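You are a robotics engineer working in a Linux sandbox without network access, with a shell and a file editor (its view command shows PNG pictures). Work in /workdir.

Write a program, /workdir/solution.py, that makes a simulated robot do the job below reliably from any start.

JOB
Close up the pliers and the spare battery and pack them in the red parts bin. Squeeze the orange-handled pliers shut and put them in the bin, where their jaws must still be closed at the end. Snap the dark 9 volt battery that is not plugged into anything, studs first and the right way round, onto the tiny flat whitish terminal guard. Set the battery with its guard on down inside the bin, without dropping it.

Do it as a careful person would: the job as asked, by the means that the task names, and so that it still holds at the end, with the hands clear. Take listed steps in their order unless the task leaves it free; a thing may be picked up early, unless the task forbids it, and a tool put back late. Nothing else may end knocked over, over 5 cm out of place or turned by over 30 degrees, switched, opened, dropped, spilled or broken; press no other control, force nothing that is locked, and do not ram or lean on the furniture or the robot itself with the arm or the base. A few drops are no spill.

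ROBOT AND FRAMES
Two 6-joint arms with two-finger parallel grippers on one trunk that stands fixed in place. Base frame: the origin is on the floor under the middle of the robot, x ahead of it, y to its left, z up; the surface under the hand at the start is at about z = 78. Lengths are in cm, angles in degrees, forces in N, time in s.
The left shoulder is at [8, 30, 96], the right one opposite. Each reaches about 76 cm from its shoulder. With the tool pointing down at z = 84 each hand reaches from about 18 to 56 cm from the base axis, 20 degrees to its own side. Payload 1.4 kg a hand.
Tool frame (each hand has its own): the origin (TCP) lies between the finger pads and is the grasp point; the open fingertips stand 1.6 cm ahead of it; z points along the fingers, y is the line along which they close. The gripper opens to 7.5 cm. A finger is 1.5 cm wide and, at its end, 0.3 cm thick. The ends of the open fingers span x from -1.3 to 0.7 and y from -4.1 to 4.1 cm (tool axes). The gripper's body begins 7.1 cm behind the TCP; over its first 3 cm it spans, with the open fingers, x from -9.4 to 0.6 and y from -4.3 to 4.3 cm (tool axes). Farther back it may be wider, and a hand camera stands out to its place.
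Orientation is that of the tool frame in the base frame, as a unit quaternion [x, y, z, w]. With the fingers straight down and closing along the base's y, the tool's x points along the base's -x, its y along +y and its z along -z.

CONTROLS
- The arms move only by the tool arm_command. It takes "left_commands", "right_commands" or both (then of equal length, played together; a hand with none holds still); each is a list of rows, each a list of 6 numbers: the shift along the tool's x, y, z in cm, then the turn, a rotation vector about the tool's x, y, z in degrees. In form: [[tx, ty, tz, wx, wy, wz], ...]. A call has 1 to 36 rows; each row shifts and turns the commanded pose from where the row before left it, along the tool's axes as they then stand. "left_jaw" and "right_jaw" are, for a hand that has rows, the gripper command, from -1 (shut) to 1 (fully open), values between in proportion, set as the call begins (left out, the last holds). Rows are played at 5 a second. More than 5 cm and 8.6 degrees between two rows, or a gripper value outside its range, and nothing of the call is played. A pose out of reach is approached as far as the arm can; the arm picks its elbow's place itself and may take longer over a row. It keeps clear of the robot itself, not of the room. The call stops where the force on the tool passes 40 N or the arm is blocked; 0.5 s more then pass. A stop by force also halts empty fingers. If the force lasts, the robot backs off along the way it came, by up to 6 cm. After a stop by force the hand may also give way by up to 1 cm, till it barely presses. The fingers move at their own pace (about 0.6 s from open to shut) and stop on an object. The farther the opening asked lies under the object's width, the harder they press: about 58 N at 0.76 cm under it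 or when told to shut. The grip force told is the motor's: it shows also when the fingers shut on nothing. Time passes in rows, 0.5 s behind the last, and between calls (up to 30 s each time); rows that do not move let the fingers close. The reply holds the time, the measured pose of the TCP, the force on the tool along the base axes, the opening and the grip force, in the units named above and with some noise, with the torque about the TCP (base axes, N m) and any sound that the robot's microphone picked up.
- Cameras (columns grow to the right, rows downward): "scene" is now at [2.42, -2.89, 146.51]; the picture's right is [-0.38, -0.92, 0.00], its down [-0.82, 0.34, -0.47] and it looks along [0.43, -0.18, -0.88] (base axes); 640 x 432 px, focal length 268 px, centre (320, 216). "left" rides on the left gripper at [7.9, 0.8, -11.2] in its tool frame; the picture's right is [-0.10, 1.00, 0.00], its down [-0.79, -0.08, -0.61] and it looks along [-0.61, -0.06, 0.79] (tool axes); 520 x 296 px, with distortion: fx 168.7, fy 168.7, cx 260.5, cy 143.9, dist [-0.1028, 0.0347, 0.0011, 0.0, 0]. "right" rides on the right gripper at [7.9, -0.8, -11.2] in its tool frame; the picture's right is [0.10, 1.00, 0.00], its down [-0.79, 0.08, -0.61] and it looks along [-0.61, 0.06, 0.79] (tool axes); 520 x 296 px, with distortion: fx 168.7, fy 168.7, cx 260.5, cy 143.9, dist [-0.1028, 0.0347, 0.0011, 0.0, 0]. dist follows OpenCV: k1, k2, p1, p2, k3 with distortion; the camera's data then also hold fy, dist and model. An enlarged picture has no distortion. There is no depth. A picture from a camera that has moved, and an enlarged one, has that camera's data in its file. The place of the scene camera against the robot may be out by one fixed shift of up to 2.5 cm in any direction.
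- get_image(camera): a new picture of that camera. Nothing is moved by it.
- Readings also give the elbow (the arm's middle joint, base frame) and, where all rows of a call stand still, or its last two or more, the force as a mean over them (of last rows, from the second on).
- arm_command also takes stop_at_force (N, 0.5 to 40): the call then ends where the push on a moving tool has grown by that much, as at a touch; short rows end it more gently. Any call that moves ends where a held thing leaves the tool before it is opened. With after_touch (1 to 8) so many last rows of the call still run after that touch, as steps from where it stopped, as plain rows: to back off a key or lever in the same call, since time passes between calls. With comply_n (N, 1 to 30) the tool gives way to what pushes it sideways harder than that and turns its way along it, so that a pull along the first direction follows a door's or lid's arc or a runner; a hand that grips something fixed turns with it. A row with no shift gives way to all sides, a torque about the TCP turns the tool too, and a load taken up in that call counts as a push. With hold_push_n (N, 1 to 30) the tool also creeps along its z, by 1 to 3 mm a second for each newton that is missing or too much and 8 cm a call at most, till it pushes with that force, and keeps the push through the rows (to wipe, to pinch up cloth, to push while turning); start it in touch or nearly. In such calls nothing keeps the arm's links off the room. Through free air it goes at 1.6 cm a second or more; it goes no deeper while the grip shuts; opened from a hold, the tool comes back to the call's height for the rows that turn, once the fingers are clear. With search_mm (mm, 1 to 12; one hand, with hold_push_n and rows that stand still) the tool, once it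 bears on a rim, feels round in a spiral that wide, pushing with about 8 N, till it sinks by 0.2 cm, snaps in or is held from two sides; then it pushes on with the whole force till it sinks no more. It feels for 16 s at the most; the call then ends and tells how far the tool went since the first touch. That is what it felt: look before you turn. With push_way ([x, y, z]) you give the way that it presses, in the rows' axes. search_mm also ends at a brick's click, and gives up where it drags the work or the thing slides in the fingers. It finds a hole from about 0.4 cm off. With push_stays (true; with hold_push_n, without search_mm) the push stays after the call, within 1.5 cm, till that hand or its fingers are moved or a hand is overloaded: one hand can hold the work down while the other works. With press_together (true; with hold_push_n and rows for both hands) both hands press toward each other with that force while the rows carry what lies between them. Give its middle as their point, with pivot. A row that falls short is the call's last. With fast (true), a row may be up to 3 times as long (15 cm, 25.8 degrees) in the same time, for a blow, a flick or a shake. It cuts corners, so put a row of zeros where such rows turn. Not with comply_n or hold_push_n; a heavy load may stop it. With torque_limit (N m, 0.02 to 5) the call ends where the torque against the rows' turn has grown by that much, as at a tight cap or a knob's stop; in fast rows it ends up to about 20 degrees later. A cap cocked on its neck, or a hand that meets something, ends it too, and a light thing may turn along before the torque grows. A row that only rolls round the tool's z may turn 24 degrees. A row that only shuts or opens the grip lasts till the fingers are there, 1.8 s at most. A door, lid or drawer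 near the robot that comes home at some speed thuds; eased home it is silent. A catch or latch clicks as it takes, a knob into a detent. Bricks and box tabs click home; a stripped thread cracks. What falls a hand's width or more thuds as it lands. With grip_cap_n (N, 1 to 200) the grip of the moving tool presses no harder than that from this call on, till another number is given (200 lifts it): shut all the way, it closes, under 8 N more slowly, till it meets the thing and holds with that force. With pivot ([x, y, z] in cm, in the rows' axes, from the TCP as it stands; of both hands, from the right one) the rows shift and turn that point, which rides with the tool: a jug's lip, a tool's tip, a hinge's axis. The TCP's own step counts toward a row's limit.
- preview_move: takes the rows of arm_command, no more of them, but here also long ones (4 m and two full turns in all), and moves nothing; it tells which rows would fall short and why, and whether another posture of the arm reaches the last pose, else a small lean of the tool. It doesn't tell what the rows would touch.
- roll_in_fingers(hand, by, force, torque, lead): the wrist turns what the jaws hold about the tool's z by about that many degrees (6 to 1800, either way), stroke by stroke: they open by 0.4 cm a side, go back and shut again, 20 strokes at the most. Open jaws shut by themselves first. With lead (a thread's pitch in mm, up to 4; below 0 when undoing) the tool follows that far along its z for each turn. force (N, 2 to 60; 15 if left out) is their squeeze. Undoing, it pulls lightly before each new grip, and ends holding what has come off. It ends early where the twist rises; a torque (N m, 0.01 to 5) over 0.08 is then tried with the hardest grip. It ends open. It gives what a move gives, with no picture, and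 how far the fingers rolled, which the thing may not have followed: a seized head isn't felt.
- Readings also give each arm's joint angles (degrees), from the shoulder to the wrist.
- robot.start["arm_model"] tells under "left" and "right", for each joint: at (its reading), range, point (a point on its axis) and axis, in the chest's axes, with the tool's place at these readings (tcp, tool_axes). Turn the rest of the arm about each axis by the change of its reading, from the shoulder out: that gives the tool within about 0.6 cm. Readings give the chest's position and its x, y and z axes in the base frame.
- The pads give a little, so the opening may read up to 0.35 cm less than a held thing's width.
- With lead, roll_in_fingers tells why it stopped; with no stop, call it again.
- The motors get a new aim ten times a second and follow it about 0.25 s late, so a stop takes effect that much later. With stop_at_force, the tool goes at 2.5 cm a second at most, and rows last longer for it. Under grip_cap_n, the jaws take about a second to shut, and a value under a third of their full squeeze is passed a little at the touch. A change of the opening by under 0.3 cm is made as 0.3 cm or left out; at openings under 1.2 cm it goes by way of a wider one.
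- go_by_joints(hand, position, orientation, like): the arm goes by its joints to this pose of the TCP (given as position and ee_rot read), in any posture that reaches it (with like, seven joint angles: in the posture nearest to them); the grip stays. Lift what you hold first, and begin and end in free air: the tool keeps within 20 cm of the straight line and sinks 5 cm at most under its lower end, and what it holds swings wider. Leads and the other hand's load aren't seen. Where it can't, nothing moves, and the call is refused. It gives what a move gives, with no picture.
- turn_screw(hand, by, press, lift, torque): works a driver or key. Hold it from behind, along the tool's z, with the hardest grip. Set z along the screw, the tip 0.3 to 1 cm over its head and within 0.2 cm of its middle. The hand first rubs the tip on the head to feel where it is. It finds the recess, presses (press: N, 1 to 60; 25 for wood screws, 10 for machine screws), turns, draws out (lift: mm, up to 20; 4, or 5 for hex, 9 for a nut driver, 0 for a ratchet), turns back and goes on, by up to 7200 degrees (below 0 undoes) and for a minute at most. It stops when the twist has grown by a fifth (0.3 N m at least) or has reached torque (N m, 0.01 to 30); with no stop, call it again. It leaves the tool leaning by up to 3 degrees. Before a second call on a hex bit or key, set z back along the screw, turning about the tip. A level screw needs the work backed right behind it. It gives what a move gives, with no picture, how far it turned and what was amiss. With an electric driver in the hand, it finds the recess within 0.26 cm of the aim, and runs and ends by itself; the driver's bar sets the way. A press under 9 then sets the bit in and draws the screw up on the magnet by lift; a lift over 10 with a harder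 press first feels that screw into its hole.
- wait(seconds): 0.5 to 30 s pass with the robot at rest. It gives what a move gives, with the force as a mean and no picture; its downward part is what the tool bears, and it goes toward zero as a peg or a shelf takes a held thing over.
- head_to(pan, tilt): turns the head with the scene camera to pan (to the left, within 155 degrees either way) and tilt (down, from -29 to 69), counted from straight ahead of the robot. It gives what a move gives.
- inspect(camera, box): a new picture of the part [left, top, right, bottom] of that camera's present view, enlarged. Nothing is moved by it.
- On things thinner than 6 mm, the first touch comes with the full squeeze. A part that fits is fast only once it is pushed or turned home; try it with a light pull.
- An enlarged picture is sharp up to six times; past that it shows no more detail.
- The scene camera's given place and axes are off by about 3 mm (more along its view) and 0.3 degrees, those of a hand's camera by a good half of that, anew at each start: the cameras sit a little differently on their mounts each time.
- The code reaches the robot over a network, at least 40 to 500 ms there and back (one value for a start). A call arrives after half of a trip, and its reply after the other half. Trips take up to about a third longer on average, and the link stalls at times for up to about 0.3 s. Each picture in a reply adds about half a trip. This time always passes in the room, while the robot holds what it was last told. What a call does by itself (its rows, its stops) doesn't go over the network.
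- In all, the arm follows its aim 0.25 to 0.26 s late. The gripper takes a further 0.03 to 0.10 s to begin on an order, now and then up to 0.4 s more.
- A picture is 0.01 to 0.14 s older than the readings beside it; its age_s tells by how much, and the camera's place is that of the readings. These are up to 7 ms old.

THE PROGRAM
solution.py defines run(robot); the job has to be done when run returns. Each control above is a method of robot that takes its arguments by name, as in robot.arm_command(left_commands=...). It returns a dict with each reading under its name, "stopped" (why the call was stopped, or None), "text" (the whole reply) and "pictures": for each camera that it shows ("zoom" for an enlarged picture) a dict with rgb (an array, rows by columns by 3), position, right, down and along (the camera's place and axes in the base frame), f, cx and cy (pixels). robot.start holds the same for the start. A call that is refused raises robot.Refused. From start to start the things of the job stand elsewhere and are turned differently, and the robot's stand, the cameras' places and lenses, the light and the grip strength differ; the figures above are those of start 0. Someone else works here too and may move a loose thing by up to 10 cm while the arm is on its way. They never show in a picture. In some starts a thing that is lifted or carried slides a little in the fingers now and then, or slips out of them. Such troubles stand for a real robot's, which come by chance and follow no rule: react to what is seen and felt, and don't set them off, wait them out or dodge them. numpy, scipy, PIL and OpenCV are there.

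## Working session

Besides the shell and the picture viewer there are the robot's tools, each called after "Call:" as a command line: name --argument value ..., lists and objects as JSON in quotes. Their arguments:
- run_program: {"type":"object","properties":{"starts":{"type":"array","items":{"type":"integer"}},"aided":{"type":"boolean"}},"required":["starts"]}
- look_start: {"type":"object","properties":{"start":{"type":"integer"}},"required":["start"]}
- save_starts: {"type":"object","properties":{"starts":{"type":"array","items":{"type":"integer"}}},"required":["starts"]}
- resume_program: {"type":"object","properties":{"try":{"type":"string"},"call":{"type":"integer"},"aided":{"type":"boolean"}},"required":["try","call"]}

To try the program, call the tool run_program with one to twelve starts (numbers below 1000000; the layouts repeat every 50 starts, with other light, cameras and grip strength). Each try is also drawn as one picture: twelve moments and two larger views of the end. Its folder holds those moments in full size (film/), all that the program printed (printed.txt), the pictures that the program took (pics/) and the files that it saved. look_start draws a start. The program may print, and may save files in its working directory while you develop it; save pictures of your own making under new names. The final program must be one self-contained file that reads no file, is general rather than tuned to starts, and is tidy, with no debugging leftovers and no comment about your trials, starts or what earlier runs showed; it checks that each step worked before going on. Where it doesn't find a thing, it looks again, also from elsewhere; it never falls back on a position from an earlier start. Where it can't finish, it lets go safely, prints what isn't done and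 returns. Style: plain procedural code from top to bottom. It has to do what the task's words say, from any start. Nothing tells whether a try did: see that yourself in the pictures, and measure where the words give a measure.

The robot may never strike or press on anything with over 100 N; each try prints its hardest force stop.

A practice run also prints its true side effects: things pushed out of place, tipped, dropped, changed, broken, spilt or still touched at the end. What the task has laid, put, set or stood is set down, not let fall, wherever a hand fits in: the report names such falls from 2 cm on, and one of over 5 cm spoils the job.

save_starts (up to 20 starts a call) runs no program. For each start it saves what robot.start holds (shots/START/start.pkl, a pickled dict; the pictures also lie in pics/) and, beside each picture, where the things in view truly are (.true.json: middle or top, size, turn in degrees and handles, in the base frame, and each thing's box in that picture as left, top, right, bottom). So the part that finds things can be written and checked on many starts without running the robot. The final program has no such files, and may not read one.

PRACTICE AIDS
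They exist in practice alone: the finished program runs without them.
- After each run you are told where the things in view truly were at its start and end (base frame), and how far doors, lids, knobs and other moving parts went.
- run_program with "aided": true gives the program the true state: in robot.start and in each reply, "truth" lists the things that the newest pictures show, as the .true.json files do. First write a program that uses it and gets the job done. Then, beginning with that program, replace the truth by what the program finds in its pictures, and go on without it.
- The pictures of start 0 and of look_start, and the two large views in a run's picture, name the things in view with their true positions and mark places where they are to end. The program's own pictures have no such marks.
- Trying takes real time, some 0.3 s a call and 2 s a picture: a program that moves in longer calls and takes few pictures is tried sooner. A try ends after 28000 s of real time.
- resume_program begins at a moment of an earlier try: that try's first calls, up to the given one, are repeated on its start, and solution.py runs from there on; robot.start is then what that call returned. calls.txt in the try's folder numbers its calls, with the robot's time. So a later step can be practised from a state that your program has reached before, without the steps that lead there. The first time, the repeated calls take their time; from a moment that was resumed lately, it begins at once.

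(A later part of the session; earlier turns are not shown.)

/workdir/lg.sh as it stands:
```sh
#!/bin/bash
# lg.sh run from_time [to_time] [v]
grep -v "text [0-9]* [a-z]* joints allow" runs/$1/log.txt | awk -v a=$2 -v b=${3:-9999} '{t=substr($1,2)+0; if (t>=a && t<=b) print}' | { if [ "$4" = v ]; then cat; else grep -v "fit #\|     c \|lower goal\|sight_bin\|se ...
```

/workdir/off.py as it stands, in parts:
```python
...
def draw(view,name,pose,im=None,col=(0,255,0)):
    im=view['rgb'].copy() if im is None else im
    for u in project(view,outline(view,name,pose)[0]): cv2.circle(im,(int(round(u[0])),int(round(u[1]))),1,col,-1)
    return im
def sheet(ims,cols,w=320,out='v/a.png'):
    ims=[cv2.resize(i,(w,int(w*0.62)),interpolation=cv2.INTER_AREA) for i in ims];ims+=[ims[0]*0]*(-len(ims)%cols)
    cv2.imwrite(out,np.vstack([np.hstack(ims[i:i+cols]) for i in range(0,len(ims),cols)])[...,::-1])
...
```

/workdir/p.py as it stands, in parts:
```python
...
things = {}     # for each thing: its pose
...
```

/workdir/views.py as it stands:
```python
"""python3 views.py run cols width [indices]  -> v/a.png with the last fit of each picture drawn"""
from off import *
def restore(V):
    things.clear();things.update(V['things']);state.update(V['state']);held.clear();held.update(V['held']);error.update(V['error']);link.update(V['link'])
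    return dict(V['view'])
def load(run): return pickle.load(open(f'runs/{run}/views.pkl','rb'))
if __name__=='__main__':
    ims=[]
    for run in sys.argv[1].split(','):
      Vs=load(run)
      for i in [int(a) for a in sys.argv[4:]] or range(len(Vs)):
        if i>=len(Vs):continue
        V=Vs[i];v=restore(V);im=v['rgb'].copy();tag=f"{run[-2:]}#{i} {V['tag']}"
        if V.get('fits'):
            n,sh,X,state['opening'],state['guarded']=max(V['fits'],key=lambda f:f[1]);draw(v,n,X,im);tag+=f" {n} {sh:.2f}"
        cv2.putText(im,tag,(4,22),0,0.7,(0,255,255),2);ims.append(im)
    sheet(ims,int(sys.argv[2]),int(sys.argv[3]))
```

View /workdir/v/a.png

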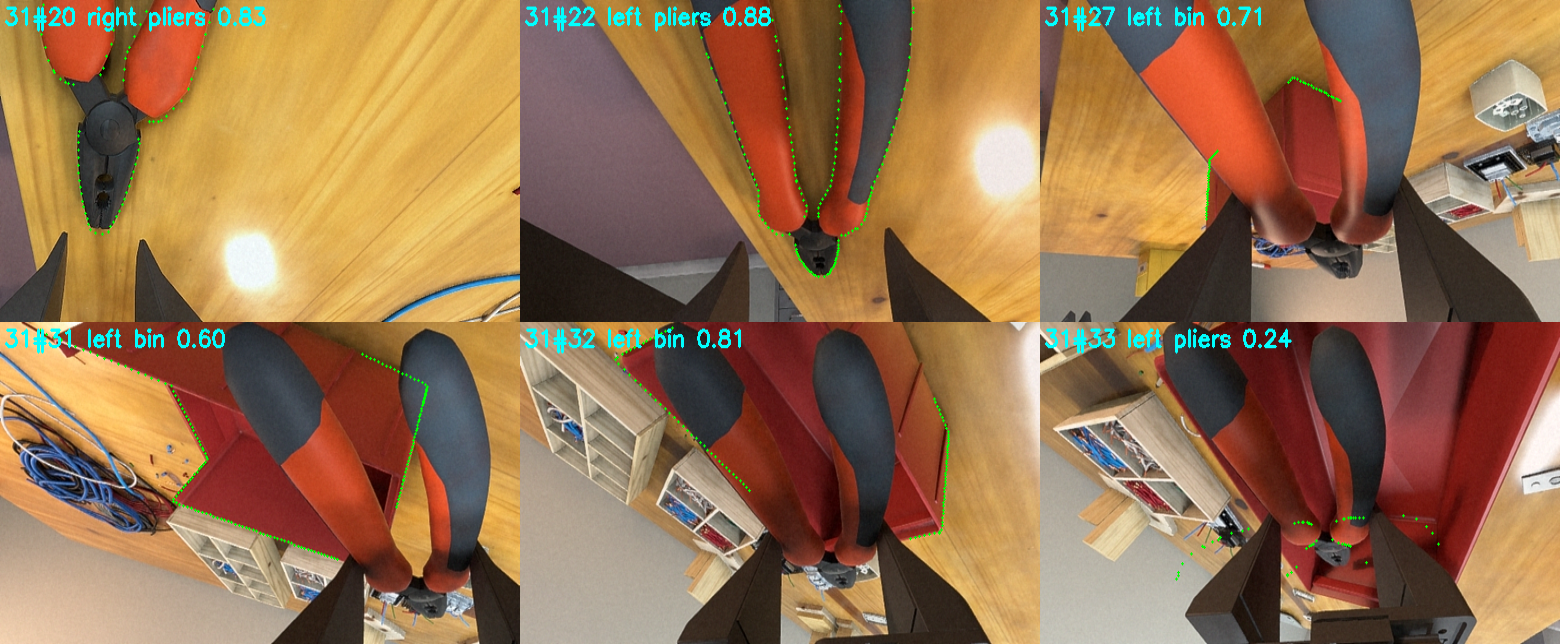

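```bash
cd /workdir && W=220 ./lg.sh 027_start22 86 310 v | grep -v "lower goal\|fit #" | cut -c1-190 | head -130
```

```text
[86] check_grip -> slid 0.38 gap 6.46 in tool [ 3.78 0.04 -0.27] now [ 36.93 -18.1 82.09] y-81.5 t0.3 TRUE [36.7, -14.7, 83.0] y-79.0 t0 pivot [36.2, -19.1, 83.0] open -0.0
[86] choose -> pliers right width 6.46 grip z [-0.5 0.01 -0.87] goal [56.24 -9.92 78.34] y-90.4 t3.4 final True
[86] route -> right to [56.34 -6.59 84.14] q [ 19. 60. 46. 60. 29. -65.] least 0.30 top 98 call 68
[91] sight_bin -> right True err [1.06 1.33 0.44] [ 1.04 -0.98 1.32]
[94] sight_bin -> right True err [1.13 1.16 0.29] [ 1.17 -0.57 1.09]
[95] sight_bin -> right False err [1.13 1.16 0.29] [ 1.17 -0.57 1.09]
[95] check_grip -> slid 0.52 gap 6.46 in tool [ 3.71 -0.2 -0.41] now [ 51.08 -15.47 94.51] y-85.8 t8.4 TRUE [50.7, -12.1, 94.7] y-86.0 t9 pivot [49.8, -16.4, 95.0] open -0.0
[95] route -> right to [56.34 -6.59 84.14] q [ 20. 58. 51. 56. 28. -64.] least 0.27 top 104 call 74
[99] sight_bin -> right True err [0.9 1.3 0.23] [ 1.19 -0.57 1.53]
[103] sight_bin -> right True err [0.88 1.25 0.26] [ 1.24 -0.85 1.54]
[108] sight_bin -> right True err [0.9 1.2 0.34] [ 1.24 -0.88 1.5 ]
[111] sight_bin -> right True err [0.73 1.24 0.41] [ 1.1 -1.21 1.32]
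[115] sight_bin -> right True err [0.72 1.21 0.36] [ 0.93 -1.41 1.14]
[119] sight_bin -> right True err [0.68 1.28 0.31] [ 0.77 -1.63 1.1 ]
[123] sight_bin -> right True err [0.67 1.34 0.28] [ 0.78 -1.76 1.26]
[127] sight_bin -> right True err [0.67 1.27 0.24] [ 0.54 -1.7 1.18]
[132] sight_bin -> right False err [0.67 1.27 0.24] [ 0.54 -1.7 1.18]
[135] sight_bin -> right False err [0.67 1.27 0.24] [ 0.54 -1.7 1.18]
[137] check_grip -> slid 0.15 gap 6.46 in tool [ 3.75 -0.21 -0.34] now [56.49 -9.96 82.37] y-88.2 t2.9 TRUE [56.7, -6.7, 83.1] y-88.0 t3 pivot [55.6, -11.0, 82.9] open -0.0
[143] c [56.36 -6.57 84.02] r [ 0.25 -0.05 -0.12] F [7.7, 2.6, -4.2] gap 6.46 strain [0.99 0.64 2.49] 
[144] c [56.26 -6.52 84.01] r [ 0.09 -0.1 0.03] F [1.9, -0.5, -3.7] gap 6.46 strain [1.01 0.61 1.9 ] 
[144] c [56.39 -6.53 83.78] r [ 0.42 -0.44 0.03] F [4.9, 2.1, -2.2] gap 6.46 strain [0.9 0.58 1.54] 
[145] c [56. -6.69 83.92] r [-0.4 0.63 -0.11] F [-12.7, -3.4, -4.8] gap 6.46 strain [1.11 0.67 2.06] 
[145] lower -> right height 3.69 off [-0.23 -0.11 3.83] [-0.4 0.63 -0.11] F [-12.7, -3.4, -4.8]
[150] PRINT Trouble: the pliers did not come down where it should.
[150] route -> right to [ 36.67 -36.73 99.24] q [-25. -1. 105. 63. 33. -66.] least 1.77 top 100 call 127
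[166] find -> bin [56.01 -5.31 78. ] y0.3 t0.0 open 0 head 0.05 TRUE [55.0, -6.8, 84.3] y0.0 t0
[166] find -> battery [53.89 21.58 78. ] y-89.4 t0.0 open 0 head 0.05 TRUE [53.0, 20.0, 80.3] y-90.0 t0
[166] find -> guard [43.89 5.73 78. ] y51.5 t0.0 open 0 head 0.05 TRUE [43.0, 4.3, 78.3] y51.0 t0
[166] sight_bin -> left True err [ 0.58 1.37 -0.6 ] [-0.35 3.56 1.07]
[166] sight_bin -> right True err [0.9 1.32 0.36] [ 0.33 -2.11 0.75]
[166] choose -> pliers right width 6.46 grip z [-0.51 0.03 -0.86] goal [56.46 -9.79 78.35] y-86.2 t2.3 final True
[166] route -> right to [56.22 -6.44 84.06] q [ 19. 64. 41. 64. 30. -67.] least 0.25 top 99 call 145
[174] sight_bin -> right True err [0.78 1.16 0.34] [ 0.78 -1.54 0.33]
[176] sight_bin -> right True err [1.01 1.04 0.04] [ 2.18 -0.96 0.83]
[179] sight_bin -> right True err [0.74 1.54 0.07] [ 1.99 -0.76 1.34]
[179] check_grip -> slid 0.22 gap 6.46 in tool [ 3.75 -0.25 -0.44] now [ 57.13 -11.82 91.26] y-78.3 t26.1 TRUE [56.3, -8.7, 90.3] y-78.0 t26 pivot [55.9, -12.9, 91.7] open -0.0
[179] route -> right to [56.22 -6.44 84.06] q [ 20. 62. 43. 63. 28. -66.] least 0.22 top 93 call 152
[184] sight_bin -> right True err [0.77 1.48 0.17] [ 1.16 -0.75 1.4 ]
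[188] sight_bin -> right True err [0.86 1.44 0.06] [ 1.07 -0.79 1.31]
[192] sight_bin -> right False err [0.86 1.44 0.06] [ 1.07 -0.79 1.31]
[195] sight_bin -> right False err [0.86 1.44 0.06] [ 1.07 -0.79 1.31]
[195] check_grip -> slid 0.06 gap 6.46 in tool [ 3.78 -0.26 -0.41] now [56.63 -9.87 82.69] y-86.0 t2.2 TRUE [56.5, -6.7, 83.5] y-86.0 t3 pivot [55.6, -11.0, 83.3] open -0.0
[201] c [56.16 -6.31 83.13] r [0.09 0.06 0.1 ] F [-0.9, -0.2, -3.1] gap 6.46 strain [0.86 0.55 1.83] 
[202] c [56.35 -6.36 83.02] r [ 0.33 -0.32 -0.02] F [-5.6, -1.2, -1.7] gap 6.46 strain [0.76 0.53 1.35] 
[203] c [56.32 -6.35 82.8 ] r [ 0.17 -0.32 -0.02] F [-0.5, 0.7, -2.5] gap 6.46 strain [0.67 0.49 0.97] 
[204] c [56.25 -6.48 82.21] r [ 0.07 -0.07 -0.03] F [1.3, 0.3, -3.2] gap 6.46 strain [0.65 0.58 0.95] 
[204] c [56.3 -6.32 81.87] r [ 0.17 -0.32 -0.02] F [1.9, 0.4, -1.1] gap 6.46 strain [0.57 0.51 0.69] 
[205] c [56.13 -6.56 81.25] r [-0.34 0.03 -0.09] F [-7.8, -2.6, -1.8] gap 6.46 strain [0.66 0.67 0.71] 
[206] c [56.16 -6.5 80.77] r [-0.24 0.09 0.02] F [5.3, 1.4, -2.2] gap 6.46 strain [0.7 0.77 0.9 ] 
[208] c [56.13 -6.37 80.56] r [-0.27 0.06 0.09] F [-1.3, -1.7, -1.9] gap 6.46 strain [0.77 0.74 0.81] 
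[208] c [56.38 -6.39 80.35] r [ 0.09 -0.25 0. ] F [4.0, 0.6, -1.1] gap 6.46 strain [0.61 0.73 0.72] 
[209] c [56.34 -6.34 80.31] r [ 0.27 -0.27 0.08] F [-8.6, -2.2, -1.3] gap 6.46 strain [0.49 0.68 0.46] 
[210] c [56.29 -6.28 80.32] r [ 0.17 -0.32 -0.02] F [5.1, 0.6, 0.4] gap 6.46 strain [0.41 0.56 0.14] 
[211] c [56.31 -6.33 80.29] r [ 0.25 -0.24 0.01] F [-3.1, -1.1, 0.5] gap 6.46 strain [ 0.31 0.49 -0.13] 
[212] c [56.3 -6.33 80.33] r [ 0.25 -0.24 0.01] F [2.7, 0.3, -0.8] gap 6.46 strain [0.21 0.4 0.43] 
[212] lower -> right height 0.21 off [0.1 0.08 0.25] [ 0.25 -0.24 0.01] F [2.7, 0.3, -0.8]
[215] set_gap -> right 7.4: 7.36 force 0.0
[219] look -> right pliers [56.54 -9.36 78.4 ] y-86.1 t0.0 err [0.86 1.44 0.02] [ 1.08 -0.8 1.31] TRUE [56.6, -6.7, 79.3] y-86.0 t0 pivot [55.6, -11.0, 79.3] open 0.0
[219] choose -> guard left width 2.0 grip z [ 0.34 -0. -0.94] goal [36. 6. 78.] y-120.0 t0.0 final True
[219] route -> right to [ 36.86 -36.56 99.02] q [-25. -1. 105. 63. 33. -66.] least 0.88 top 99 call 191
[245] set_gap -> left 3.6: 3.6 force 0.0
[245] route -> left to [43.65 5.43 83.78] q [-48. 47. 76. 58. 23. 81.] least 2.23 top 98 call 203
[254] sight_bin -> left True err [ 1.7 2.02 -0.67] [0.26 2.62 0.3 ]
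[254] look -> left guard [44.23 5.49 78. ] y51.0 t0.0 err [ 1.7 2.02 -0.7 ] [0.26 2.62 0.3 ] TRUE [43.0, 4.3, 78.3] y51.0 t0
[258] look -> left guard [44.04 5.26 78. ] y50.9 t0.0 err [ 1.7 2.03 -0.1 ] [0.25 2.62 0.3 ] TRUE [43.0, 4.3, 78.3] y51.0 t0
[260] c [43.9 4.81 83.17] r [-0.51 -0.19 0.05] F [-0.6, 2.0, 0.6] gap 3.6 strain [-0.1 -0.07 -0.53] 
[261] c [43.91 4.75 82.76] r [-0.39 -0.13 -0.03] F [0.0, 0.4, 2.2] gap 3.6 strain [-0.22 0.14 -0.71] 
[262] c [43.71 4.93 82.16] r [-0.06 0.27 -0.05] F [-1.2, 2.8, 2.4] gap 3.6 strain [-0.14 0.17 -0.71] 
[263] c [43.76 4.83 81.46] r [-0.23 0.06 0.01] F [4.1, -3.2, 0.9] gap 3.6 strain [-0.11 0.31 -0.61] 
[264] c [43.6 5.15 80.61] r [0.34 0.71 0.15] F [-2.0, 3.9, 0.6] gap 3.6 strain [ 0.08 0.13 -0.36] 
[265] c [43.77 4.99 80.34] r [0.23 0.16 0.06] F [-3.1, 3.2, 1.1] gap 3.6 strain [ 0.1 0.1 -0.39] 
[266] c [43.97 4.78 80.18] r [-0.52 -0.47 0.17] F [2.3, -1.5, 1.2] gap 3.6 strain [-0.07 0.28 -0.52] 
[267] c [43.85 4.95 79.89] r [-0.24 -0.22 0.12] F [1.3, -1.1, 1.4] gap 3.6 strain [-0.12 0.3 -0.54] 
[268] c [43.83 4.98 79.78] r [-0.12 -0.13 -0.11] F [-0.2, -0.3, 1.3] gap 3.6 strain [-0.17 0.29 -0.73] 
[268] c [43.73 5. 79.51] r [ 0.15 0.13 -0.16] F [-1.3, 2.0, 2.4] gap 3.6 strain [-0.11 0.27 -0.76] 
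[270] c [43.76 5.01 79.49] r [ 0.15 0.13 -0.16] F [-2.3, 2.0, 3.0] gap 3.6 strain [-0.08 0.23 -1.04] 
[270] c [43.74 4.94 79.46] r [ 0.19 -0.26 -0.05] F [0.1, -1.2, 2.8] gap 3.61 strain [-0.02 0.25 -1.3 ] 
[271] c [43.81 5.06 79.43] r [ 0.47 -0.4 0.21] F [-4.3, 3.3, 5.8] gap 3.61 strain [-0.05 0.16 -1.56] 
[272] c [43.82 5.14 79.49] r [ 0.42 -0.29 0.22] F [-3.8, 5.4, 0.6] gap 3.6 strain [-0.06 -0.02 -1.05] 
[272] lower -> left height -0.35 off [ 0.03 0.18 -0.29] [ 0.42 -0.29 0.22] F [-3.8, 5.4, 0.6]
[276] set_gap -> left 0.0: 1.93 force 16.2
[280] check_grip -> slid 1.43 gap 1.93 in tool [0.31 0.06 1.33] now [44.27 5.74 82.3 ] y50.9 t32.8 TRUE [42.9, 4.4, 82.1] y51.0 t0
[280] PRINT Trouble: no hand has room to move the guard.
[296] route -> left to [37.7 40.03 98.9 ] q [ 25. -1. 105. 63. -33. 66.] least 2.71 top 99 call 240
[304] find -> bin [56. -5.3 78. ] y0.3 t0.0 open 0 head 0.04 TRUE [55.0, -6.8, 84.2] y0.0 t0
[304] find -> battery [53.88 21.58 78. ] y-89.3 t0.0 open 0 head 0.04 TRUE [53.0, 20.0, 80.3] y-90.0 t0
[304] sight_bin -> left True err [-0.44 1.9 0.3 ] [0.47 2.84 1.59]
[304] sight_bin -> right True err [1.12 0.93 0.4 ] [ 0.69 -1.79 1.08]
[304] PRINT Trouble: no hand has room to move the guard.
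[304] find -> bin [55.99 -5.3 78. ] y0.3 t0.0 open 0 head 0.04 TRUE [55.0, -6.8, 84.2] y0.0 t0
[304] find -> battery [53.88 21.58 78. ] y-89.3 t0.0 open 0 head 0.04 TRUE [53.0, 20.0, 80.3] y-90.0 t0
[304] sight_bin -> left True err [-0.71 2.01 0.51] [0.67 2.71 1.79]
[304] sight_bin -> right True err [1.11 0.92 0.38] [ 0.71 -1.8 1.06]
[304] PRINT Trouble: no hand has room to move the guard.
[304] find -> bin [56. -5.3 78. ] y0.3 t0.0 open 0 head 0.04 TRUE [55.0, -6.8, 84.2] y0.0 t0
[304] find -> battery [53.88 21.58 78. ] y-89.3 t0.0 open 0 head 0.04 TRUE [53.0, 20.0, 80.3] y-90.0 t0
[304] sight_bin -> left True err [-0.69 2.03 0.52] [0.65 2.68 1.76]
[304] sight_bin -> right True err [1.11 0.91 0.38] [ 0.72 -1.8 1.06]
[304] PRINT Trouble: no hand has room to move the guard.
[304] find -> bin [55.99 -5.3 78. ] y0.3 t0.0 open 0 head 0.03 TRUE [55.0, -6.8, 84.2] y0.0 t0
[304] find -> battery [53.88 21.58 78. ] y-89.3 t0.0 open 0 head 0.03 TRUE [53.0, 20.0, 80.3] y-90.0 t0
[304] sight_bin -> left True err [-0.7 2.02 0.53] [0.67 2.69 1.78]
[304] sight_bin -> right True err [1.14 0.91 0.36] [ 0.74 -1.78 1.08]
[304] PRINT Trouble: no hand has room to move the guard.
[304] find -> bin [56. -5.3 78. ] y0.3 t0.0 open 0 head 0.04 TRUE [55.0, -6.8, 84.2] y0.0 t0
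[304] find -> battery [53.88 21.58 78. ] y-89.3 t0.0 open 0 head 0.04 TRUE [53.0, 20.0, 80.3] y-90.0 t0
[304] sight_bin -> left True err [-0.74 2.01 0.52] [0.65 2.67 1.83]
[304] sight_bin -> right True err [1.12 0.91 0.38] [ 0.7 -1.8 1.04]
[304] PRINT Trouble: no hand has room to move the guard.
[304] find -> bin [55.99 -5.3 78. ] y0.3 t0.0 open 0 head 0.03 TRUE [55.0, -6.8, 84.2] y0.0 t0
[304] find -> battery [53.88 21.58 78. ] y-89.3 t0.0 open 0 head 0.03 TRUE [53.0, 20.0, 80.3] y-90.0 t0
[304] sight_bin -> left True err [-0.81 2.03 0.55] [0.67 2.65 1.87]
[304] sight_bin -> right True err [1.12 0.91 0.4 ] [ 0.67 -1.79 1.03]
[304] PRINT Trouble: no hand has room to move the guard.
[304] find -> bin [56. -5.3 78. ] y0.3 t0.0 open 0 head 0.04 TRUE [55.0, -6.8, 84.2] y0.0 t0
[304] find -> battery [53.88 21.58 78. ] y-89.3 t0.0 open 0 head 0.04 TRUE [53.0, 20.0, 80.3] y-90.0 t0
[304] sight_bin -> left True err [-0.68 2.05 0.45] [0.59 2.7 1.8 ]
[304] sight_bin -> right True err [1.12 0.91 0.38] [ 0.68 -1.79 1.03]
[304] PRINT Trouble: no hand has room to move the guard.
[304] find -> bin [56. -5.3 78. ] y0.3 t0.0 open 0 head 0.04 TRUE [55.0, -6.8, 84.2] y0.0 t0
[304] find -> battery [53.88 21.58 78. ] y-89.3 t0.0 open 0 head 0.04 TRUE [53.0, 20.0, 80.3] y-90.0 t0
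[304] sight_bin -> left True err [-0.68 2.06 0.46] [0.6 2.68 1.81]
[304] sight_bin -> right True err [1.11 0.9 0.39] [ 0.69 -1.8 1.02]
[304] PRINT Trouble: no hand has room to move the guard.
```

```bash
cd /workdir && W=200 ./lg.sh 027_start14 80 132 v | grep -v "lower goal\|     c " | cut -c1-200; W=200 ./lg.sh 027_start14 303 480 v | grep -v "lower goal\|fit #" | cut -c1-170
```

```text
[80] c [ 41.64 -12.35 81.45] r [0.04 0.22 0.02] F [-4.7, 0.1, 1.8] gap 7.45 strain [-0.15 0.05 -0.45] 
[81] c [ 41.66 -12.25 80.86] r [-0.23 0.25 0.11] F [0.3, -1.5, 1.3] gap 7.45 strain [-0.14 -0.05 -0.45] 
[82] c [ 41.65 -12.31 80.54] r [-0.05 -0.1 0.16] F [0.1, 0.2, 0.8] gap 7.45 strain [-0.12 -0.09 -0.43] 
[83] c [ 41.66 -12.36 80.25] r [-0.13 0.03 0.03] F [1.5, 0.0, 1.1] gap 7.45 strain [-0.11 -0.08 -0.44] 
[84] c [ 41.7 -12.34 79.91] r [-0.13 0.03 0.03] F [1.4, -0.2, 1.1] gap 7.45 strain [-0.15 -0.08 -0.4 ] 
[85] c [ 41.69 -12.3 79.66] r [ 0.13 -0.01 -0.06] F [-0.5, 0.2, -0.3] gap 7.45 strain [-0.17 -0.13 -0.45] 
[85] lower -> right height 0.05 off [0.02 0.05 0.05] [ 0.13 -0.01 -0.06] F [-0.5, 0.2, -0.3]
[88] set_gap -> right 0.0: 6.5 force 56.0
[93] fit #15 right pliers 0.39 moved [ 0.06 0.04 -0.06] [-0.15 0.02 0.3 ]
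[93] fit #15 right pliers 0.47 moved [ 0.03 -0.1 0.19] [-2.08 -0.17 1.03]
[93] PRINT Trouble: the pliers cannot be seen in the fingers.
[99] route -> right to [ 36.6 -36.69 99.13] q [-25. -1. 105. 63. 33. -66.] least 5.13 top 99 call 74
[104] find -> bin [60.59 -5.4 78. ] y0.1 t0.0 open 0 head -0.66 TRUE [60.0, -7.0, 84.2] y0.0 t0
[104] find -> battery [58.71 21.7 78. ] y-89.6 t0.0 open 0 head -0.66 TRUE [58.0, 20.0, 80.3] y-90.0 t0
[104] find -> guard [39.02 18.58 78. ] y138.6 t0.0 open 0 head -0.66 TRUE [38.5, 16.9, 78.3] y139.0 t0
[104] fit #20 left bin 0.93 moved [-0.01 0.38 0.02] [ 0.07 -0.08 -0.11]
[104] fit #20 left bin 0.93 moved [ 0. -0. -0.] [-0. -0. -0.]
[104] sight_bin -> left True err [-0.18 2.16 0.08] [-2.43 1.38 2.61]
[104] fit #21 right bin 0.89 moved [-5.76 -2.14 1.62] [ 1.54 -0.21 3.88]
[104] fit #21 right bin 0.89 moved [-0. -0. -0.] [ 0. -0.06 -0.02]
[104] sight_bin -> right True err [ 0.29 1.11 -0.54] [-1.56 -4.49 1.62]
[104] choose -> pliers right width 6.5 grip z [-0.64 0. -0.77] goal [61.63 -9.84 78.59] y-97.9 t9.4 final True
[104] route -> right to [61.92 -6.56 84.32] q [ 15. 70. 31. 55. 36. -58.] least 0.28 top 103 call 84
[114] fit #23 right bin 0.86 moved [ 0.7 0.55 -0.61] [-0.84 -0.32 0.91]
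[114] fit #23 right bin 0.85 moved [-0. -0. 0.] [-0. -0.01 -0.01]
[114] sight_bin -> right True err [ 0.73 0.5 -0.24] [-0.69 -4.16 2.18]
[117] fit #24 right bin 0.91 moved [ 0.2 0.25 -0.62] [-0.26 -0.56 0.7 ]
[117] fit #24 right bin 0.91 moved [ 0. 0. -0.] [ 0. -0.01 -0. ]
[117] sight_bin -> right True err [0.78 1.27 0.37] [-0.45 -3.6 1.48]
[120] fit #25 right bin 0.98 moved [-0.24 -0.16 -0.29] [0.09 0.26 1.46]
[120] fit #25 right bin 0.98 moved [-0. -0. -0.] [-0. 0. -0.]
[120] sight_bin -> right True err [0.45 1.45 0.66] [-0.53 -3.86 1.53]
[120] fit #26 right pliers 0.28 moved [-0.03 0.07 -0.07] [-0.32 0.16 0.19]
[120] fit #26 right pliers 0.33 moved [-0.03 -0.02 -0.16] [0.63 0.14 0.84]
[120] PRINT Trouble: the pliers cannot be seen in the fingers.
[120] route -> right to [ 36.45 -36.55 99.66] q [-25. -1. 105. 63. 33. -66.] least 3.00 top 100 call 91
[128] find -> bin [60.59 -5.4 78. ] y0.0 t0.0 open 0 head -0.67 TRUE [60.0, -7.0, 84.2] y0.0 t0
[128] find -> battery [58.71 21.7 78. ] y-89.6 t0.0 open 0 head -0.67 TRUE [58.0, 20.0, 80.3] y-90.0 t0
[128] find -> guard [39.02 18.58 78. ] y138.7 t0.0 open 0 head -0.67 TRUE [38.5, 16.9, 78.3] y139.0 t0
[128] fit #31 left bin 0.93 moved [ 0. 0.42 -0.01] [0. 0.01 0.02]
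[128] fit #31 left bin 0.93 moved [-0. 0. 0.] [0. 0. 0.]
[128] sight_bin -> left True err [-0.18 2.17 0.08] [-2.44 1.37 2.59]
[128] fit #32 right bin 0.86 moved [-5.72 -1.73 1.35] [1.38 0.02 7.45]
[128] fit #32 right bin 0.86 moved [-0.01 -0.01 -0. ] [-0. -0.05 -0.01]
[128] sight_bin -> right True err [0.03 1.2 0.04] [-1.92 -3.9 1.33]
[128] choose -> pliers right width 6.5 grip z [-0.64 0. -0.77] goal [61.62 -9.91 79.28] y-98.9 t11.6 final True
[128] route -> right to [61.93 -6.5 84.74] q [ 17. 70. 28. 56. 31. -59.] least 0.33 top 111 call 101
[303] look -> left guard [39.01 17.97 78. ] y149.8 t0.0 err [ 0.09 2.3 -0.08] [-2.37 1.31 2.67] TRUE [38.4, 16.2, 78.3] y150.0 t0
[303] choose -> battery left width 2.6 grip z [ 0. 0.34 -0.94] goal [39.01 17.97 78.6 ] y149.8 t0.0 final True
[306] set_gap -> left 4.2: 4.2 force 0.0
[306] route -> left to [58.33 21.7 86.61] q [-13. 55. 49. 55. 6. -9.] least 2.39 top 89 call 240
[311] sight_bin -> left True err [ 0.3 1.1 -0.14] [-1.84 1.65 2.07]
[311] look -> left battery [58.87 21.08 78. ] y-90.2 t0.0 err [ 0.3 1.09 -0.05] [-1.75 1.62 2.07] TRUE [58.0, 20.0, 80.3] y-90.0 t0
[316] look -> left battery [58.87 21.08 78. ] y-90.2 t0.0 err [ 0.3 1.08 -0.17] [-1.64 1.65 2.07] TRUE [58.0, 20.0, 80.3] y-90.0 t0
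[317] c [58.69 21.03 85.23] r [-0.16 -0.73 -0.11] F [5.6, -2.7, 1.5] gap 4.2 strain [0.08 0.11 0.53] 
[318] c [58.34 21.03 84.86] r [-0.1 0.09 0.12] F [-8.8, 1.8, -1.9] gap 4.2 strain [0.22 0.16 0.29] 
[320] c [58.64 20.99 84.87] r [-0.31 -0.5 0.09] F [-8.6, 1.8, -0.3] gap 4.2 strain [ 0.06 0.25 -0.31] 
[320] c [58.68 21.04 84.59] r [-0.18 -0.61 -0. ] F [-8.8, 1.5, 0.3] gap 4.2 strain [-0.13 0.3 -0.63] 
[322] c [58.29 21.13 84.71] r [0.03 0.31 0.02] F [2.4, -0.4, 0.1] gap 4.2 strain [ 0.07 0.25 -0.1 ] 
[322] lower -> left height 1.98 off [-0.19 0.04 2.1 ] [0.03 0.31 0.02] F [2.4, -0.4, 0.1]
[326] PRINT Trouble: the fingers did not get down beside the battery.
[326] route -> left to [36.3 39.08 98.83] q [ 25. -1. 105. 63. -33. 66.] least 3.18 top 99 call 258
[332] find -> bin [60.57 -4.69 78. ] y-0.1 t0.0 open 0 head -0.64 TRUE [60.0, -6.3, 84.2] y0.0 t0
[332] find -> battery [58.72 21.71 78. ] y-89.7 t0.0 open 0 head -0.64 TRUE [58.0, 20.0, 80.3] y-90.0 t0
[332] find -> guard [39. 17.9 78. ] y149.4 t0.0 open 0 head -0.64 TRUE [38.4, 16.2, 78.3] y150.0 t0
[332] sight_bin -> left True err [-0.01 2.21 0.04] [-2.49 1.31 2.32]
[332] sight_bin -> right True err [0.25 0.75 0.56] [-2.19 -3.51 1.81]
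[332] choose -> battery left width 2.6 grip z [ 0. 0.34 -0.94] goal [39. 17.9 78.6] y149.4 t0.0 final True
[342] set_gap -> left 4.2: 4.2 force 0.0
[342] route -> left to [58.33 21.71 86.61] q [-13. 56. 49. 55. 6. -9.] least 2.39 top 99 call 270
[349] sight_bin -> left True err [ 0.36 2.01 -0.18] [-1.76 1.48 2.3 ]
[349] look -> left battery [58.88 21.8 78. ] y-90.3 t0.0 err [ 0.36 2. -0.07] [-1.68 1.45 2.31] TRUE [58.0, 20.0, 80.3] y-90.0 t0
[354] look -> left battery [58.96 21.97 78. ] y-90.1 t0.0 err [ 0.37 1.99 -0.13] [-1.61 1.51 2.31] TRUE [58.0, 20.0, 80.3] y-90.0 t0
[356] c [58.61 21.92 85.34] r [-0.01 -0.05 -0.13] F [5.2, -0.6, 0.5] gap 4.2 strain [0.06 0.23 0.19] 
[357] c [58.63 21.92 84.93] r [-0.12 -0.17 -0.14] F [3.7, -1.6, 0.9] gap 4.2 strain [0.02 0.27 0.01] 
[358] c [58.49 21.97 84.28] r [ 0.1 0.06 -0.11] F [-3.6, 0.1, -0.5] gap 4.2 strain [0.11 0.27 0.06] 
[359] c [58.73 21.96 84.31] r [ 0. -0.53 -0.12] F [-0.3, -0.6, 1.0] gap 4.2 strain [-0.05 0.28 -0.57] 
[360] c [58.64 21.97 83.79] r [ 0.11 -0.41 -0.11] F [1.7, -0.8, 1.5] gap 4.2 strain [-0.11 0.27 -0.64] 
[361] c [58.58 22.04 83.58] r [ 0.07 -0.16 0.12] F [-0.7, -0.3, 1.3] gap 4.2 strain [-0.13 0.2 -0.74] 
[362] c [58.54 22.03 83.31] r [ 0.07 -0.16 0.12] F [-1.6, 0.5, 1.9] gap 4.2 strain [-0.11 0.14 -0.77] 
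[363] c [58.38 22.07 82.63] r [0.19 0.54 0.01] F [-6.3, 0.8, 0.1] gap 4.2 strain [ 0.07 0.04 -0.39] 
[363] lower -> left height 0.02 off [-0.19 0.11 0.02] [0.19 0.54 0.01] F [-6.3, 0.8, 0.1]
[366] set_gap -> left 0.0: 2.52 force 56.0
[371] check_grip -> slid 0.07 gap 2.52 in tool [ 1.11 -0.03 4.51] now [58.93 21.98 82.05] y-90.1 t0.3 TRUE [58.0, 20.1, 84.3] y-90.0 t0
[371] choose -> battery left width 2.52 grip z [-0.01 0.33 -0.94] goal [39. 17.9 78.6] y149.4 t0.0 final True
[374] set_gap -> right 1.5: 1.55 force 0.1
[374] route -> left to [40.21 -2.05 95.7 ] q [-25. 48. 70. 52. -65. -50.] least 3.36 top 104 call 298
[384] check_grip -> slid 0.10 gap 2.52 in tool [ 1.08 -0.1 4.46] now [38.02 -6.05 94.91] y-42.7 t81.2 TRUE [39.0, -5.5, 95.7] y-44.0 t80
[388] set_gap -> right 7.5: 7.5 force 0.1
[388] choose -> battery left width 2.52 grip z [-0.01 0.34 -0.94] goal [39. 17.9 78.6] y149.4 t0.0 final True
[388] route -> left to [39.3 18.3 87.16] q [-21. 23. 101. 59. -18. 102.] least 3.47 top 96 call 307
[398] check_grip -> slid 0.10 gap 2.52 in tool [ 1.16 -0.06 4.52] now [39. 17.98 82.56] y149.1 t0.3 TRUE [38.6, 16.7, 85.1] y150.0 t2
[398] sight_bin -> left True err [ 0.27 2.74 -0. ] [-0.17 0.75 3.05]
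[398] look -> left guard [38.89 18.23 78. ] y149.6 t0.0 err [0.27 2.75 0.02] [-0.21 0.78 3.05] TRUE [38.4, 16.2, 78.3] y150.0 t0
[403] look -> left guard [38.8 18.13 78. ] y149.4 t0.0 err [0.28 2.75 0.08] [-0.25 0.83 3.05] TRUE [38.4, 16.2, 78.3] y150.0 t0
[405] c [39.17 18.51 84.74] r [-0.01 0.03 -0.26] F [1.5, 0.6, 0.8] gap 2.52 strain [-0.24 -0.1 -0.31] 
[406] c [39.04 18.55 84.34] r [-0.17 -0.02 0.18] F [2.3, -0.3, 1.0] gap 2.52 strain [-0.22 -0.14 -0.2 ] 
[407] c [39.03 18.47 84.11] r [-0.19 -0.03 0.08] F [-0.5, 1.3, 0.7] gap 2.52 strain [-0.2 -0.09 -0.28] 
[408] c [39.01 18.48 83.77] r [-0.19 -0.03 0.08] F [0.7, 1.1, 0.5] gap 2.52 strain [-0.16 -0.06 -0.24] 
[409] c [39.08 18.51 83.48] r [-0.15 0.12 0.06] F [-0.5, 0.7, 1.3] gap 2.52 strain [-0.2 -0.06 -0.25] 
[410] c [39.02 18.47 83.16] r [0.06 0.25 0.12] F [-0.3, 0.9, 0.2] gap 2.52 strain [-0.16 -0.02 -0.23] 
[411] c [39.09 18.5 83.15] r [-0.08 0.04 0.16] F [4.4, -2.7, 3.3] gap 2.52 strain [-0.2 -0.01 -0.52] 
[412] c [39.09 18.44 83.12] r [ 0.06 -0.01 0.06] F [4.2, 0.7, 5.8] gap 2.52 strain [-0.23 0.06 -0.78] 
[413] c [39.12 18.46 83.1 ] r [ 0.06 -0.01 0.06] F [4.3, -1.1, 7.2] gap 2.52 strain [-0.29 0.11 -1.05] 
[414] c [39.09 18.5 83.15] r [-0.09 0.01 0.01] F [3.1, -0.4, 2.5] gap 2.52 strain [-0.31 0.12 -0.52] 
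[414] lower -> left height -0.14 off [ 0.04 -0.01 -0.09] [-0.09 0.01 0.01] F [3.1, -0.4, 2.5]
[417] misfit -> h 1.12 off [ 0.01 -0.04] yaw 1.5 F [0.3, -1.1, 0.5] TRUE [38.4, 16.3, 82.0] y148.0 t1 [38.4, 16.3, 78.3] y150.0 t0
[420] misfit -> h 0.35 off [-0.27 0.03] yaw 0.0 F [-5.0, 1.4, -0.1] TRUE [38.6, 16.2, 81.1] y150.0 t1 [38.4, 16.3, 78.3] y150.0 t0
[423] misfit -> h 0.38 off [-0.15 0.2 ] yaw -0.0 F [0.4, -0.6, 0.7] TRUE [38.5, 16.1, 81.2] y150.0 t1 [38.4, 16.3, 78.3] y150.0 t0
[426] misfit -> h 0.32 off [-0.18 0.11] yaw 0.1 F [-0.9, -0.1, 1.7] TRUE [38.6, 16.2, 81.2] y150.0 t1 [38.4, 16.3, 78.3] y150.0 t0
[428] misfit -> h 0.00 off [-0.12 0.16] yaw -0.1 F [-2.3, 0.1, 1.3] TRUE [38.5, 16.2, 80.9] y150.0 t1 [38.3, 16.4, 78.3] y150.0 t0
[428] MISS [-0.12 0.16]
[428] press goal [39.02 18.57 83.22]
[430] c [39.04 18.57 83.15] r [0.13 0.08 0.18] F [-0.5, -0.1, 8.0] gap 2.52 strain [-1. 0.52 -1.5 ] 
[432] c [39.04 18.57 83.09] r [0. 0.29 0.22] F [-0.7, 0.4, 13.1] gap 2.52 strain [-1.73 1.01 -2.58] 
[434] c [39.03 18.63 83.02] r [0.06 0.46 0.29] F [-0.4, -1.0, 19.9] gap 2.52 strain [-2.48 1.46 -3.6 ] 
[436] c [38.9 18.73 82.87] r [0.29 0.76 0.38] F [-2.2, 0.0, 24.5] gap 2.52 strain [-3.14 1.88 -4.51] 
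[438] c [38.7 18.78 82.48] r [0.35 1.74 0.28] F [-0.9, 0.1, 27.2] gap 2.52 strain [-3.63 2.28 -4.96] 
[440] c [38.69 18.78 82.45] r [0.37 1.75 0.38] F [-1.4, -0.7, 28.6] gap 2.52 strain [-4.05 2.55 -5.42] 
[441] c [38.68 18.77 82.43] r [0.37 1.75 0.38] F [0.7, -0.3, 32.3] gap 2.52 strain [-4.33 2.74 -5.72] 
[444] c [39.11 18.46 83.21] r [-0.35 0.51 0.53] F [4.1, -1.6, 5.1] gap 2.52 strain [-0.39 0.15 -0.38] 
[444] press -> False
[450] check_grip -> slid 0.04 gap 2.52 in tool [ 1.17 -0.02 4.52] now [38.89 18.1 82.38] y150.2 t0.7 TRUE [38.6, 16.1, 84.7] y150.0 t1
[450] check_guard -> False [('guard', np.float64(1.0)), ('guard', np.float64(0.07))]
[450] look -> left guard [38.64 18.52 78. ] y150.0 t0.0 err [ 0.28 2.76 -0. ] [-0.29 0.86 3.05] TRUE [38.2, 16.5, 78.3] y150.0 t0
[455] look -> left guard [38.63 18.53 78. ] y149.9 t0.0 err [0.29 2.76 0.05] [-0.32 0.91 3.05] TRUE [38.2, 16.5, 78.3] y150.0 t0
[456] c [39.08 18.81 85.26] r [-0.32 -0.62 0.09] F [1.9, -1.3, 1.4] gap 2.52 strain [-0.37 0.19 -0.32] 
[457] c [38.78 18.94 84.59] r [-0.03 0.23 0.03] F [-0.8, -0.5, 0.1] gap 2.52 strain [-0.28 0.17 -0.24] 
[458] c [38.95 18.89 84.28] r [-0.3 -0.1 -0.25] F [2.2, -0.6, 1.3] gap 2.52 strain [-0.37 0.21 -0.23] 
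[459] c [38.83 18.96 83.99] r [0.03 0.13 0.04] F [-0.2, 0.3, 1.9] gap 2.52 strain [-0.34 0.19 -0.24] 
[460] c [38.87 18.88 83.76] r [-0. -0.02 0.07] F [0.4, -0.2, 0.6] gap 2.52 strain [-0.34 0.24 -0.31] 
[461] c [38.86 18.92 83.39] r [-0. -0.02 0.07] F [-1.3, -0.6, 1.4] gap 2.52 strain [-0.34 0.24 -0.24] 
[462] c [38.86 18.93 83.16] r [0.03 0.13 0.04] F [-0.5, -0.8, 0.8] gap 2.52 strain [-0.34 0.24 -0.31] 
[463] c [38.92 18.89 83.11] r [-0.06 -0.19 0. ] F [4.6, -1.7, 3.5] gap 2.52 strain [-0.39 0.28 -0.56] 
[464] c [38.91 18.86 83.08] r [-0.19 -0.14 0.11] F [2.1, -0.4, 4.9] gap 2.52 strain [-0.44 0.35 -0.82] 
[465] c [38.94 18.87 83.06] r [-0.14 -0.24 0.12] F [2.9, -1.4, 7.7] gap 2.52 strain [-0.51 0.41 -1.1 ] 
[466] c [38.93 18.86 83.06] r [-0.09 -0.26 -0.4 ] F [2.0, -0.8, 7.9] gap 2.52 strain [-0.58 0.48 -1.39] 
[468] c [38.87 18.92 83.1 ] r [-0.12 -0.12 -0.16] F [-2.4, 0.2, 3.0] gap 2.52 strain [-0.56 0.48 -0.67] 
[468] lower -> left height -0.19 off [ 0.01 -0.01 -0.15] [-0.12 -0.12 -0.16] F [-2.4, 0.2, 3.0]
[470] misfit -> h 0.93 off [-0.05 -0.22] yaw 0.7 F [-0.2, 0.0, 0.5] TRUE [38.1, 16.9, 81.8] y149.0 t2 [38.0, 16.8, 78.3] y150.0 t0
[473] misfit -> h 0.43 off [-0.23 0.1 ] yaw -0.1 F [0.6, 0.5, 0.5] TRUE [38.3, 16.6, 81.3] y150.0 t2 [38.0, 16.8, 78.3] y150.0 t0
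[475] misfit -> h 0.00 off [-0.14 0.24] yaw -0.1 F [-5.6, 1.3, 1.5] TRUE [38.1, 16.7, 80.9] y151.0 t2 [37.9, 17.0, 78.3] y151.0 t0
[475] MISS [-0.14 0.24]
[475] press goal [38.72 19.04 83.15]
[477] c [38.75 19.03 83.1 ] r [-0.08 -0.05 0.12] F [0.2, -1.5, 7.9] gap 2.52 strain [-1.11 0.59 -1.51] 
[479] c [38.75 19.08 83.05] r [-0.04 0.11 0.09] F [0.2, -0.9, 13.2] gap 2.52 strain [-1.75 0.98 -2.57] 
```

```bash
cd /workdir && W=200 ./lg.sh 027_start14 480 870 v | grep  "misfit\|MISS\|lower ->\|press\|!!\|route" | cut -c1-170; grep -n "fit #.*battery" runs/027_start14/log.txt | awk '{print $1,$3}' | tr '\n' ' '
```

```text
[491] press -> False
[514] lower -> left height -0.13 off [ 0.02 -0.04 -0.08] [-0.1 -0.2 -0.02] F [-1.2, 0.1, 3.2]
[517] misfit -> h 1.07 off [-0.27 -0.03] yaw -0.2 F [-2.7, 0.8, 2.3] TRUE [37.7, 17.3, 81.9] y150.0 t1 [37.4, 17.3, 78.3] y150.0 t0
[520] misfit -> h 0.31 off [-0.11 0.04] yaw 0.0 F [0.1, 0.6, 1.3] TRUE [37.5, 17.2, 81.1] y149.0 t1 [37.4, 17.3, 78.3] y150.0 t0
[522] misfit -> h 0.00 off [-0. 0.24] yaw 0.1 F [-1.3, -0.1, 2.8] TRUE [37.4, 17.3, 80.9] y149.0 t1 [37.3, 17.6, 78.3] y150.0 t0
[522] MISS [-0. 0.24]
[522] press goal [37.94 19.63 83.15]
[540] press -> False
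[562] lower -> left height -0.24 off [ 0.01 -0.03 -0.21] [ 0.05 -0.09 -0.13] F [-3.6, -0.1, 5.1]
[565] misfit -> h 0.95 off [-0.32 0.03] yaw 0.9 F [-1.5, -0.6, 0.4] TRUE [37.3, 17.8, 81.8] y149.0 t1 [37.0, 17.9, 78.3] y150.0 t0
[568] misfit -> h 0.36 off [-0.05 0.26] yaw -0.5 F [-2.6, 0.0, 1.5] TRUE [37.0, 17.5, 81.1] y150.0 t2 [37.0, 17.9, 78.3] y150.0 t0
[570] misfit -> h 0.00 off [0.09 0.33] yaw -0.7 F [-3.9, 1.1, 2.3] TRUE [36.9, 17.5, 80.9] y150.0 t2 [37.0, 17.9, 78.3] y150.0 t0
[570] MISS [0.09 0.33]
[570] press goal [37.54 19.94 83.13]
[588] press -> False
[594] route -> left to [36.25 15.37 86.63] q [-28. 21. 105. 55. -20. 96.] least 3.46 top 87 call 466
[613] lower -> left height -0.09 off [ 0.03 -0.08 -0.06] [ 0.04 0.06 -0.18] F [-1.3, 1.1, 3.3]
[621] route -> left to [36.32 40.77 99.14] q [ 25. -1. 105. 63. -33. 66.] least 3.46 top 99 call 491
[638] route -> left to [36.22 14.6 86.67] q [-29. 21. 104. 54. 13. -87.] least 2.47 top 99 call 503
[660] lower -> left height 0.04 off [-0.08 0.01 0.04] [ 0.15 0.05 -0.03] F [0.3, -0.2, 0.8]
[671] route -> left to [ 38.99 -13.84 94.1 ] q [-40. 41. 91. -19. -58. -10.] least 4.21 top 94 call 530
[684] route -> left to [37.49 19.53 87.11] q [-20. 18. 107. 52. 12. -77.] least 3.16 top 94 call 539
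[710] lower -> left height -0.21 off [ 0.04 -0.06 -0.14] [-0.03 -0.02 0.05] F [-0.9, 0.5, 4.0]
[713] misfit -> h 0.96 off [0.05 0.34] yaw 4.0 F [1.7, -1.7, -0.2] TRUE [37.0, 17.9, 81.8] y149.0 t2 [37.0, 18.1, 78.3] y153.0 t0
[716] misfit -> h 0.43 off [-0.22 -0. ] yaw -0.2 F [-0.8, -0.1, 0.0] TRUE [37.3, 18.2, 81.3] y153.0 t2 [37.0, 18.1, 78.3] y153.0 t0
[718] misfit -> h 0.30 off [-0.28 0.04] yaw -0.2 F [0.5, -0.4, 0.5] TRUE [37.3, 18.2, 81.1] y154.0 t2 [37.0, 18.1, 78.3] y153.0 t0
[722] misfit -> h 0.40 off [-0.12 0.15] yaw -0.1 F [0.7, -1.6, 1.3] TRUE [37.2, 18.1, 81.2] y153.0 t2 [37.0, 18.1, 78.3] y153.0 t0
[724] misfit -> h 0.34 off [-0.11 0.03] yaw 0.3 F [0.1, -1.1, 0.6] TRUE [37.2, 18.2, 81.2] y153.0 t2 [37.0, 18.1, 78.3] y153.0 t0
[728] misfit -> h 0.42 off [-0.29 0.06] yaw -0.1 F [-0.5, -0.5, 1.8] TRUE [37.3, 18.2, 81.2] y153.0 t2 [37.0, 18.1, 78.3] y153.0 t0
[730] misfit -> h 0.00 off [-0.26 -0.26] yaw 0.2 F [-1.4, -1.1, 3.4] TRUE [37.2, 18.2, 80.9] y153.0 t2 [37.0, 18.1, 78.3] y153.0 t0
[730] MISS [-0.26 -0.26]
[730] press goal [37.55 19.87 83.06]
[746] press -> False
[767] lower -> left height -0.17 off [-0.05 0.08 -0.12] [-0.02 0.01 0.06] F [-2.1, 1.0, 3.3]
[770] misfit -> h 0.94 off [-0.27 -0.32] yaw 1.0 F [1.8, -2.6, 0.9] TRUE [37.2, 18.2, 81.8] y154.0 t2 [37.0, 17.9, 78.3] y154.0 t0
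[773] misfit -> h 0.47 off [-0.39 0.1 ] yaw -0.1 F [0.9, -1.3, 2.6] TRUE [37.4, 17.8, 81.3] y155.0 t2 [37.0, 17.9, 78.3] y154.0 t0
[776] misfit -> h 0.31 off [-0.07 0.08] yaw -0.2 F [3.3, -2.1, 0.9] TRUE [37.1, 17.8, 81.2] y154.0 t2 [37.0, 17.9, 78.3] y154.0 t0
[779] misfit -> h 0.47 off [-0.27 0.09] yaw 0.2 F [2.4, -1.3, 1.2] TRUE [37.2, 17.8, 81.3] y154.0 t2 [37.0, 17.9, 78.3] y154.0 t0
[781] misfit -> h 0.00 off [-0.2 0.16] yaw -0.6 F [-1.1, -0.9, 2.6] TRUE [37.0, 17.9, 80.9] y154.0 t2 [36.7, 18.0, 78.3] y154.0 t0
[781] MISS [-0.2 0.16]
[781] press goal [37.29 19.6 83.02]
[799] press -> False
[821] lower -> left height -0.11 off [ 0.08 -0.01 -0.07] [ 0.02 0.01 -0.15] F [3.9, -2.3, 4.8]
[823] misfit -> h 1.09 off [ 0.19 -0.11] yaw -0.9 F [0.5, -0.7, 2.0] TRUE [36.4, 18.1, 82.0] y153.0 t1 [36.5, 17.8, 78.3] y153.0 t0
[826] misfit -> h 0.36 off [-0.24 -0.04] yaw 0.9 F [1.5, -2.4, 0.0] TRUE [36.7, 17.9, 81.2] y153.0 t1 [36.5, 17.8, 78.3] y153.0 t0
[829] misfit -> h 0.33 off [-0.04 0.31] yaw -0.9 F [2.0, -1.3, 1.4] TRUE [36.6, 17.7, 81.2] y154.0 t1 [36.5, 17.8, 78.3] y153.0 t0
[832] misfit -> h 0.39 off [-0.2 -0.01] yaw 0.6 F [0.4, -0.9, 1.3] TRUE [36.7, 17.8, 81.3] y153.0 t1 [36.5, 17.8, 78.3] y153.0 t0
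[835] misfit -> h 0.29 off [-0.19 0.08] yaw 0.1 F [-0.8, -0.4, 1.3] TRUE [36.7, 17.7, 81.2] y153.0 t1 [36.5, 17.8, 78.3] y153.0 t0
[838] misfit -> h 0.35 off [-0.05 0.22] yaw -0.3 F [-3.5, 0.9, 1.1] TRUE [36.6, 17.8, 81.3] y153.0 t1 [36.5, 17.8, 78.3] y153.0 t0
[841] misfit -> h 0.40 off [-0.16 0.05] yaw 0.5 F [-2.6, 1.1, 1.8] TRUE [36.7, 17.7, 81.3] y153.0 t1 [36.5, 17.8, 78.3] y153.0 t0
[844] misfit -> h 0.35 off [-0.28 0.15] yaw -0.1 F [-0.1, -0.3, 1.7] TRUE [36.8, 17.6, 81.3] y153.0 t1 [36.5, 17.8, 78.3] y153.0 t0
[847] misfit -> h 0.26 off [-0.19 0.08] yaw 0.2 F [-2.1, 0.6, 0.4] TRUE [36.7, 17.7, 81.2] y153.0 t1 [36.5, 17.8, 78.3] y153.0 t0
[850] misfit -> h 0.40 off [-0.18 0.19] yaw 0.0 F [-2.9, 0.1, 1.5] TRUE [36.7, 17.6, 81.3] y153.0 t1 [36.5, 17.8, 78.3] y153.0 t0
[852] misfit -> h 0.00 off [0.14 0.24] yaw 0.5 F [-3.1, -0.5, 2.6] TRUE [36.4, 17.7, 80.9] y154.0 t1 [36.5, 17.7, 78.3] y154.0 t0
[852] MISS [0.14 0.24]
[852] press goal [36.75 19.37 82.94]
[855] !! arm_command 669 None snap
[860] press -> True
[866] route -> left to [35.83 15.02 86.84] q [-29. 19. 107. 48. 11. -55.] least 4.50 top 87 call 676
233:[311] #55 235:[316] #56 261:[349] #65 263:[354] #66 276:[371] #67 281:[384] #68 286:[398] #70 307:[417] #74 310:[420] #75 313:[423] #76 316:[426] #77 319:[428] #78 333:[450] #79 356:[470] #83 359:[473] #84 362:[475] #85 376:[497] #86 399:[517] #90 402:[520] #91 405:[522] #92 421:[546] #93 444:[565] #97 447:[568] #98 450:[570] #99 466:[594] #100 473:[597] #102 491:[621] #103 510:[648] #112 512:[651] #113 525:[667] #114 530:[681] #115 535:[695] #117 557:[713] #121 560:[716] #122 563:[718] #123 566:[722] #124 569:[724] #125 572:[728] #126 575:[730] #127 589:[752] #128 611:[770] #132 614:[773] #133 617:[776] #134 620:[779] #135 623:[781] #136 639:[805] #137 661:[823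] #141 664:[826] #142 667:[829] #143 670:[832] #144 673:[835] #145 676:[838] #146 679:[841] #147 682:[844] #148 685:[847] #149 688:[850] #150 691:[852] #151 702:[866] #152 709:[877] #154 728:[900] #155 737:[929] #157 739:[934] #158 753:[952] #159 772:[973] #165 773:[973] #165 785:[990] #169 786:[990] #169 807:[1020] #170 
```

```bash
cd /workdir && cat > t31.py <<'E'
"""t31.py run idx... : battery and guard fits of misfit pictures"""
from views import *
Vs=load(sys.argv[1]);ims=[]
for i in map(int,sys.argv[2:]):
    V=Vs[i];v=restore(V);im=v['rgb'].copy()
    for n,sh,X,_,_ in V['fits']:
        things[n]=X
    for n,sh,X,_,_ in V['fits']:
        draw(v,n,X,im)
    cv2.putText(im,f"#{i} "+' '.join(f"{f[1]:.2f}" for f in V['fits']),(4,22),0,0.7,(0,255,255),2);ims.append(im)
sheet(ims,3,620)
E
python3 t31.py 027_start14 77 78 92 127 150 151; cat x6.py
```

```text
def experiment(robot):
    global LANDINGS, NEAR
    resume(robot, '022_start39', 147)
    LANDINGS, NEAR = 5, 0
    seat_battery(np.zeros(3))
```

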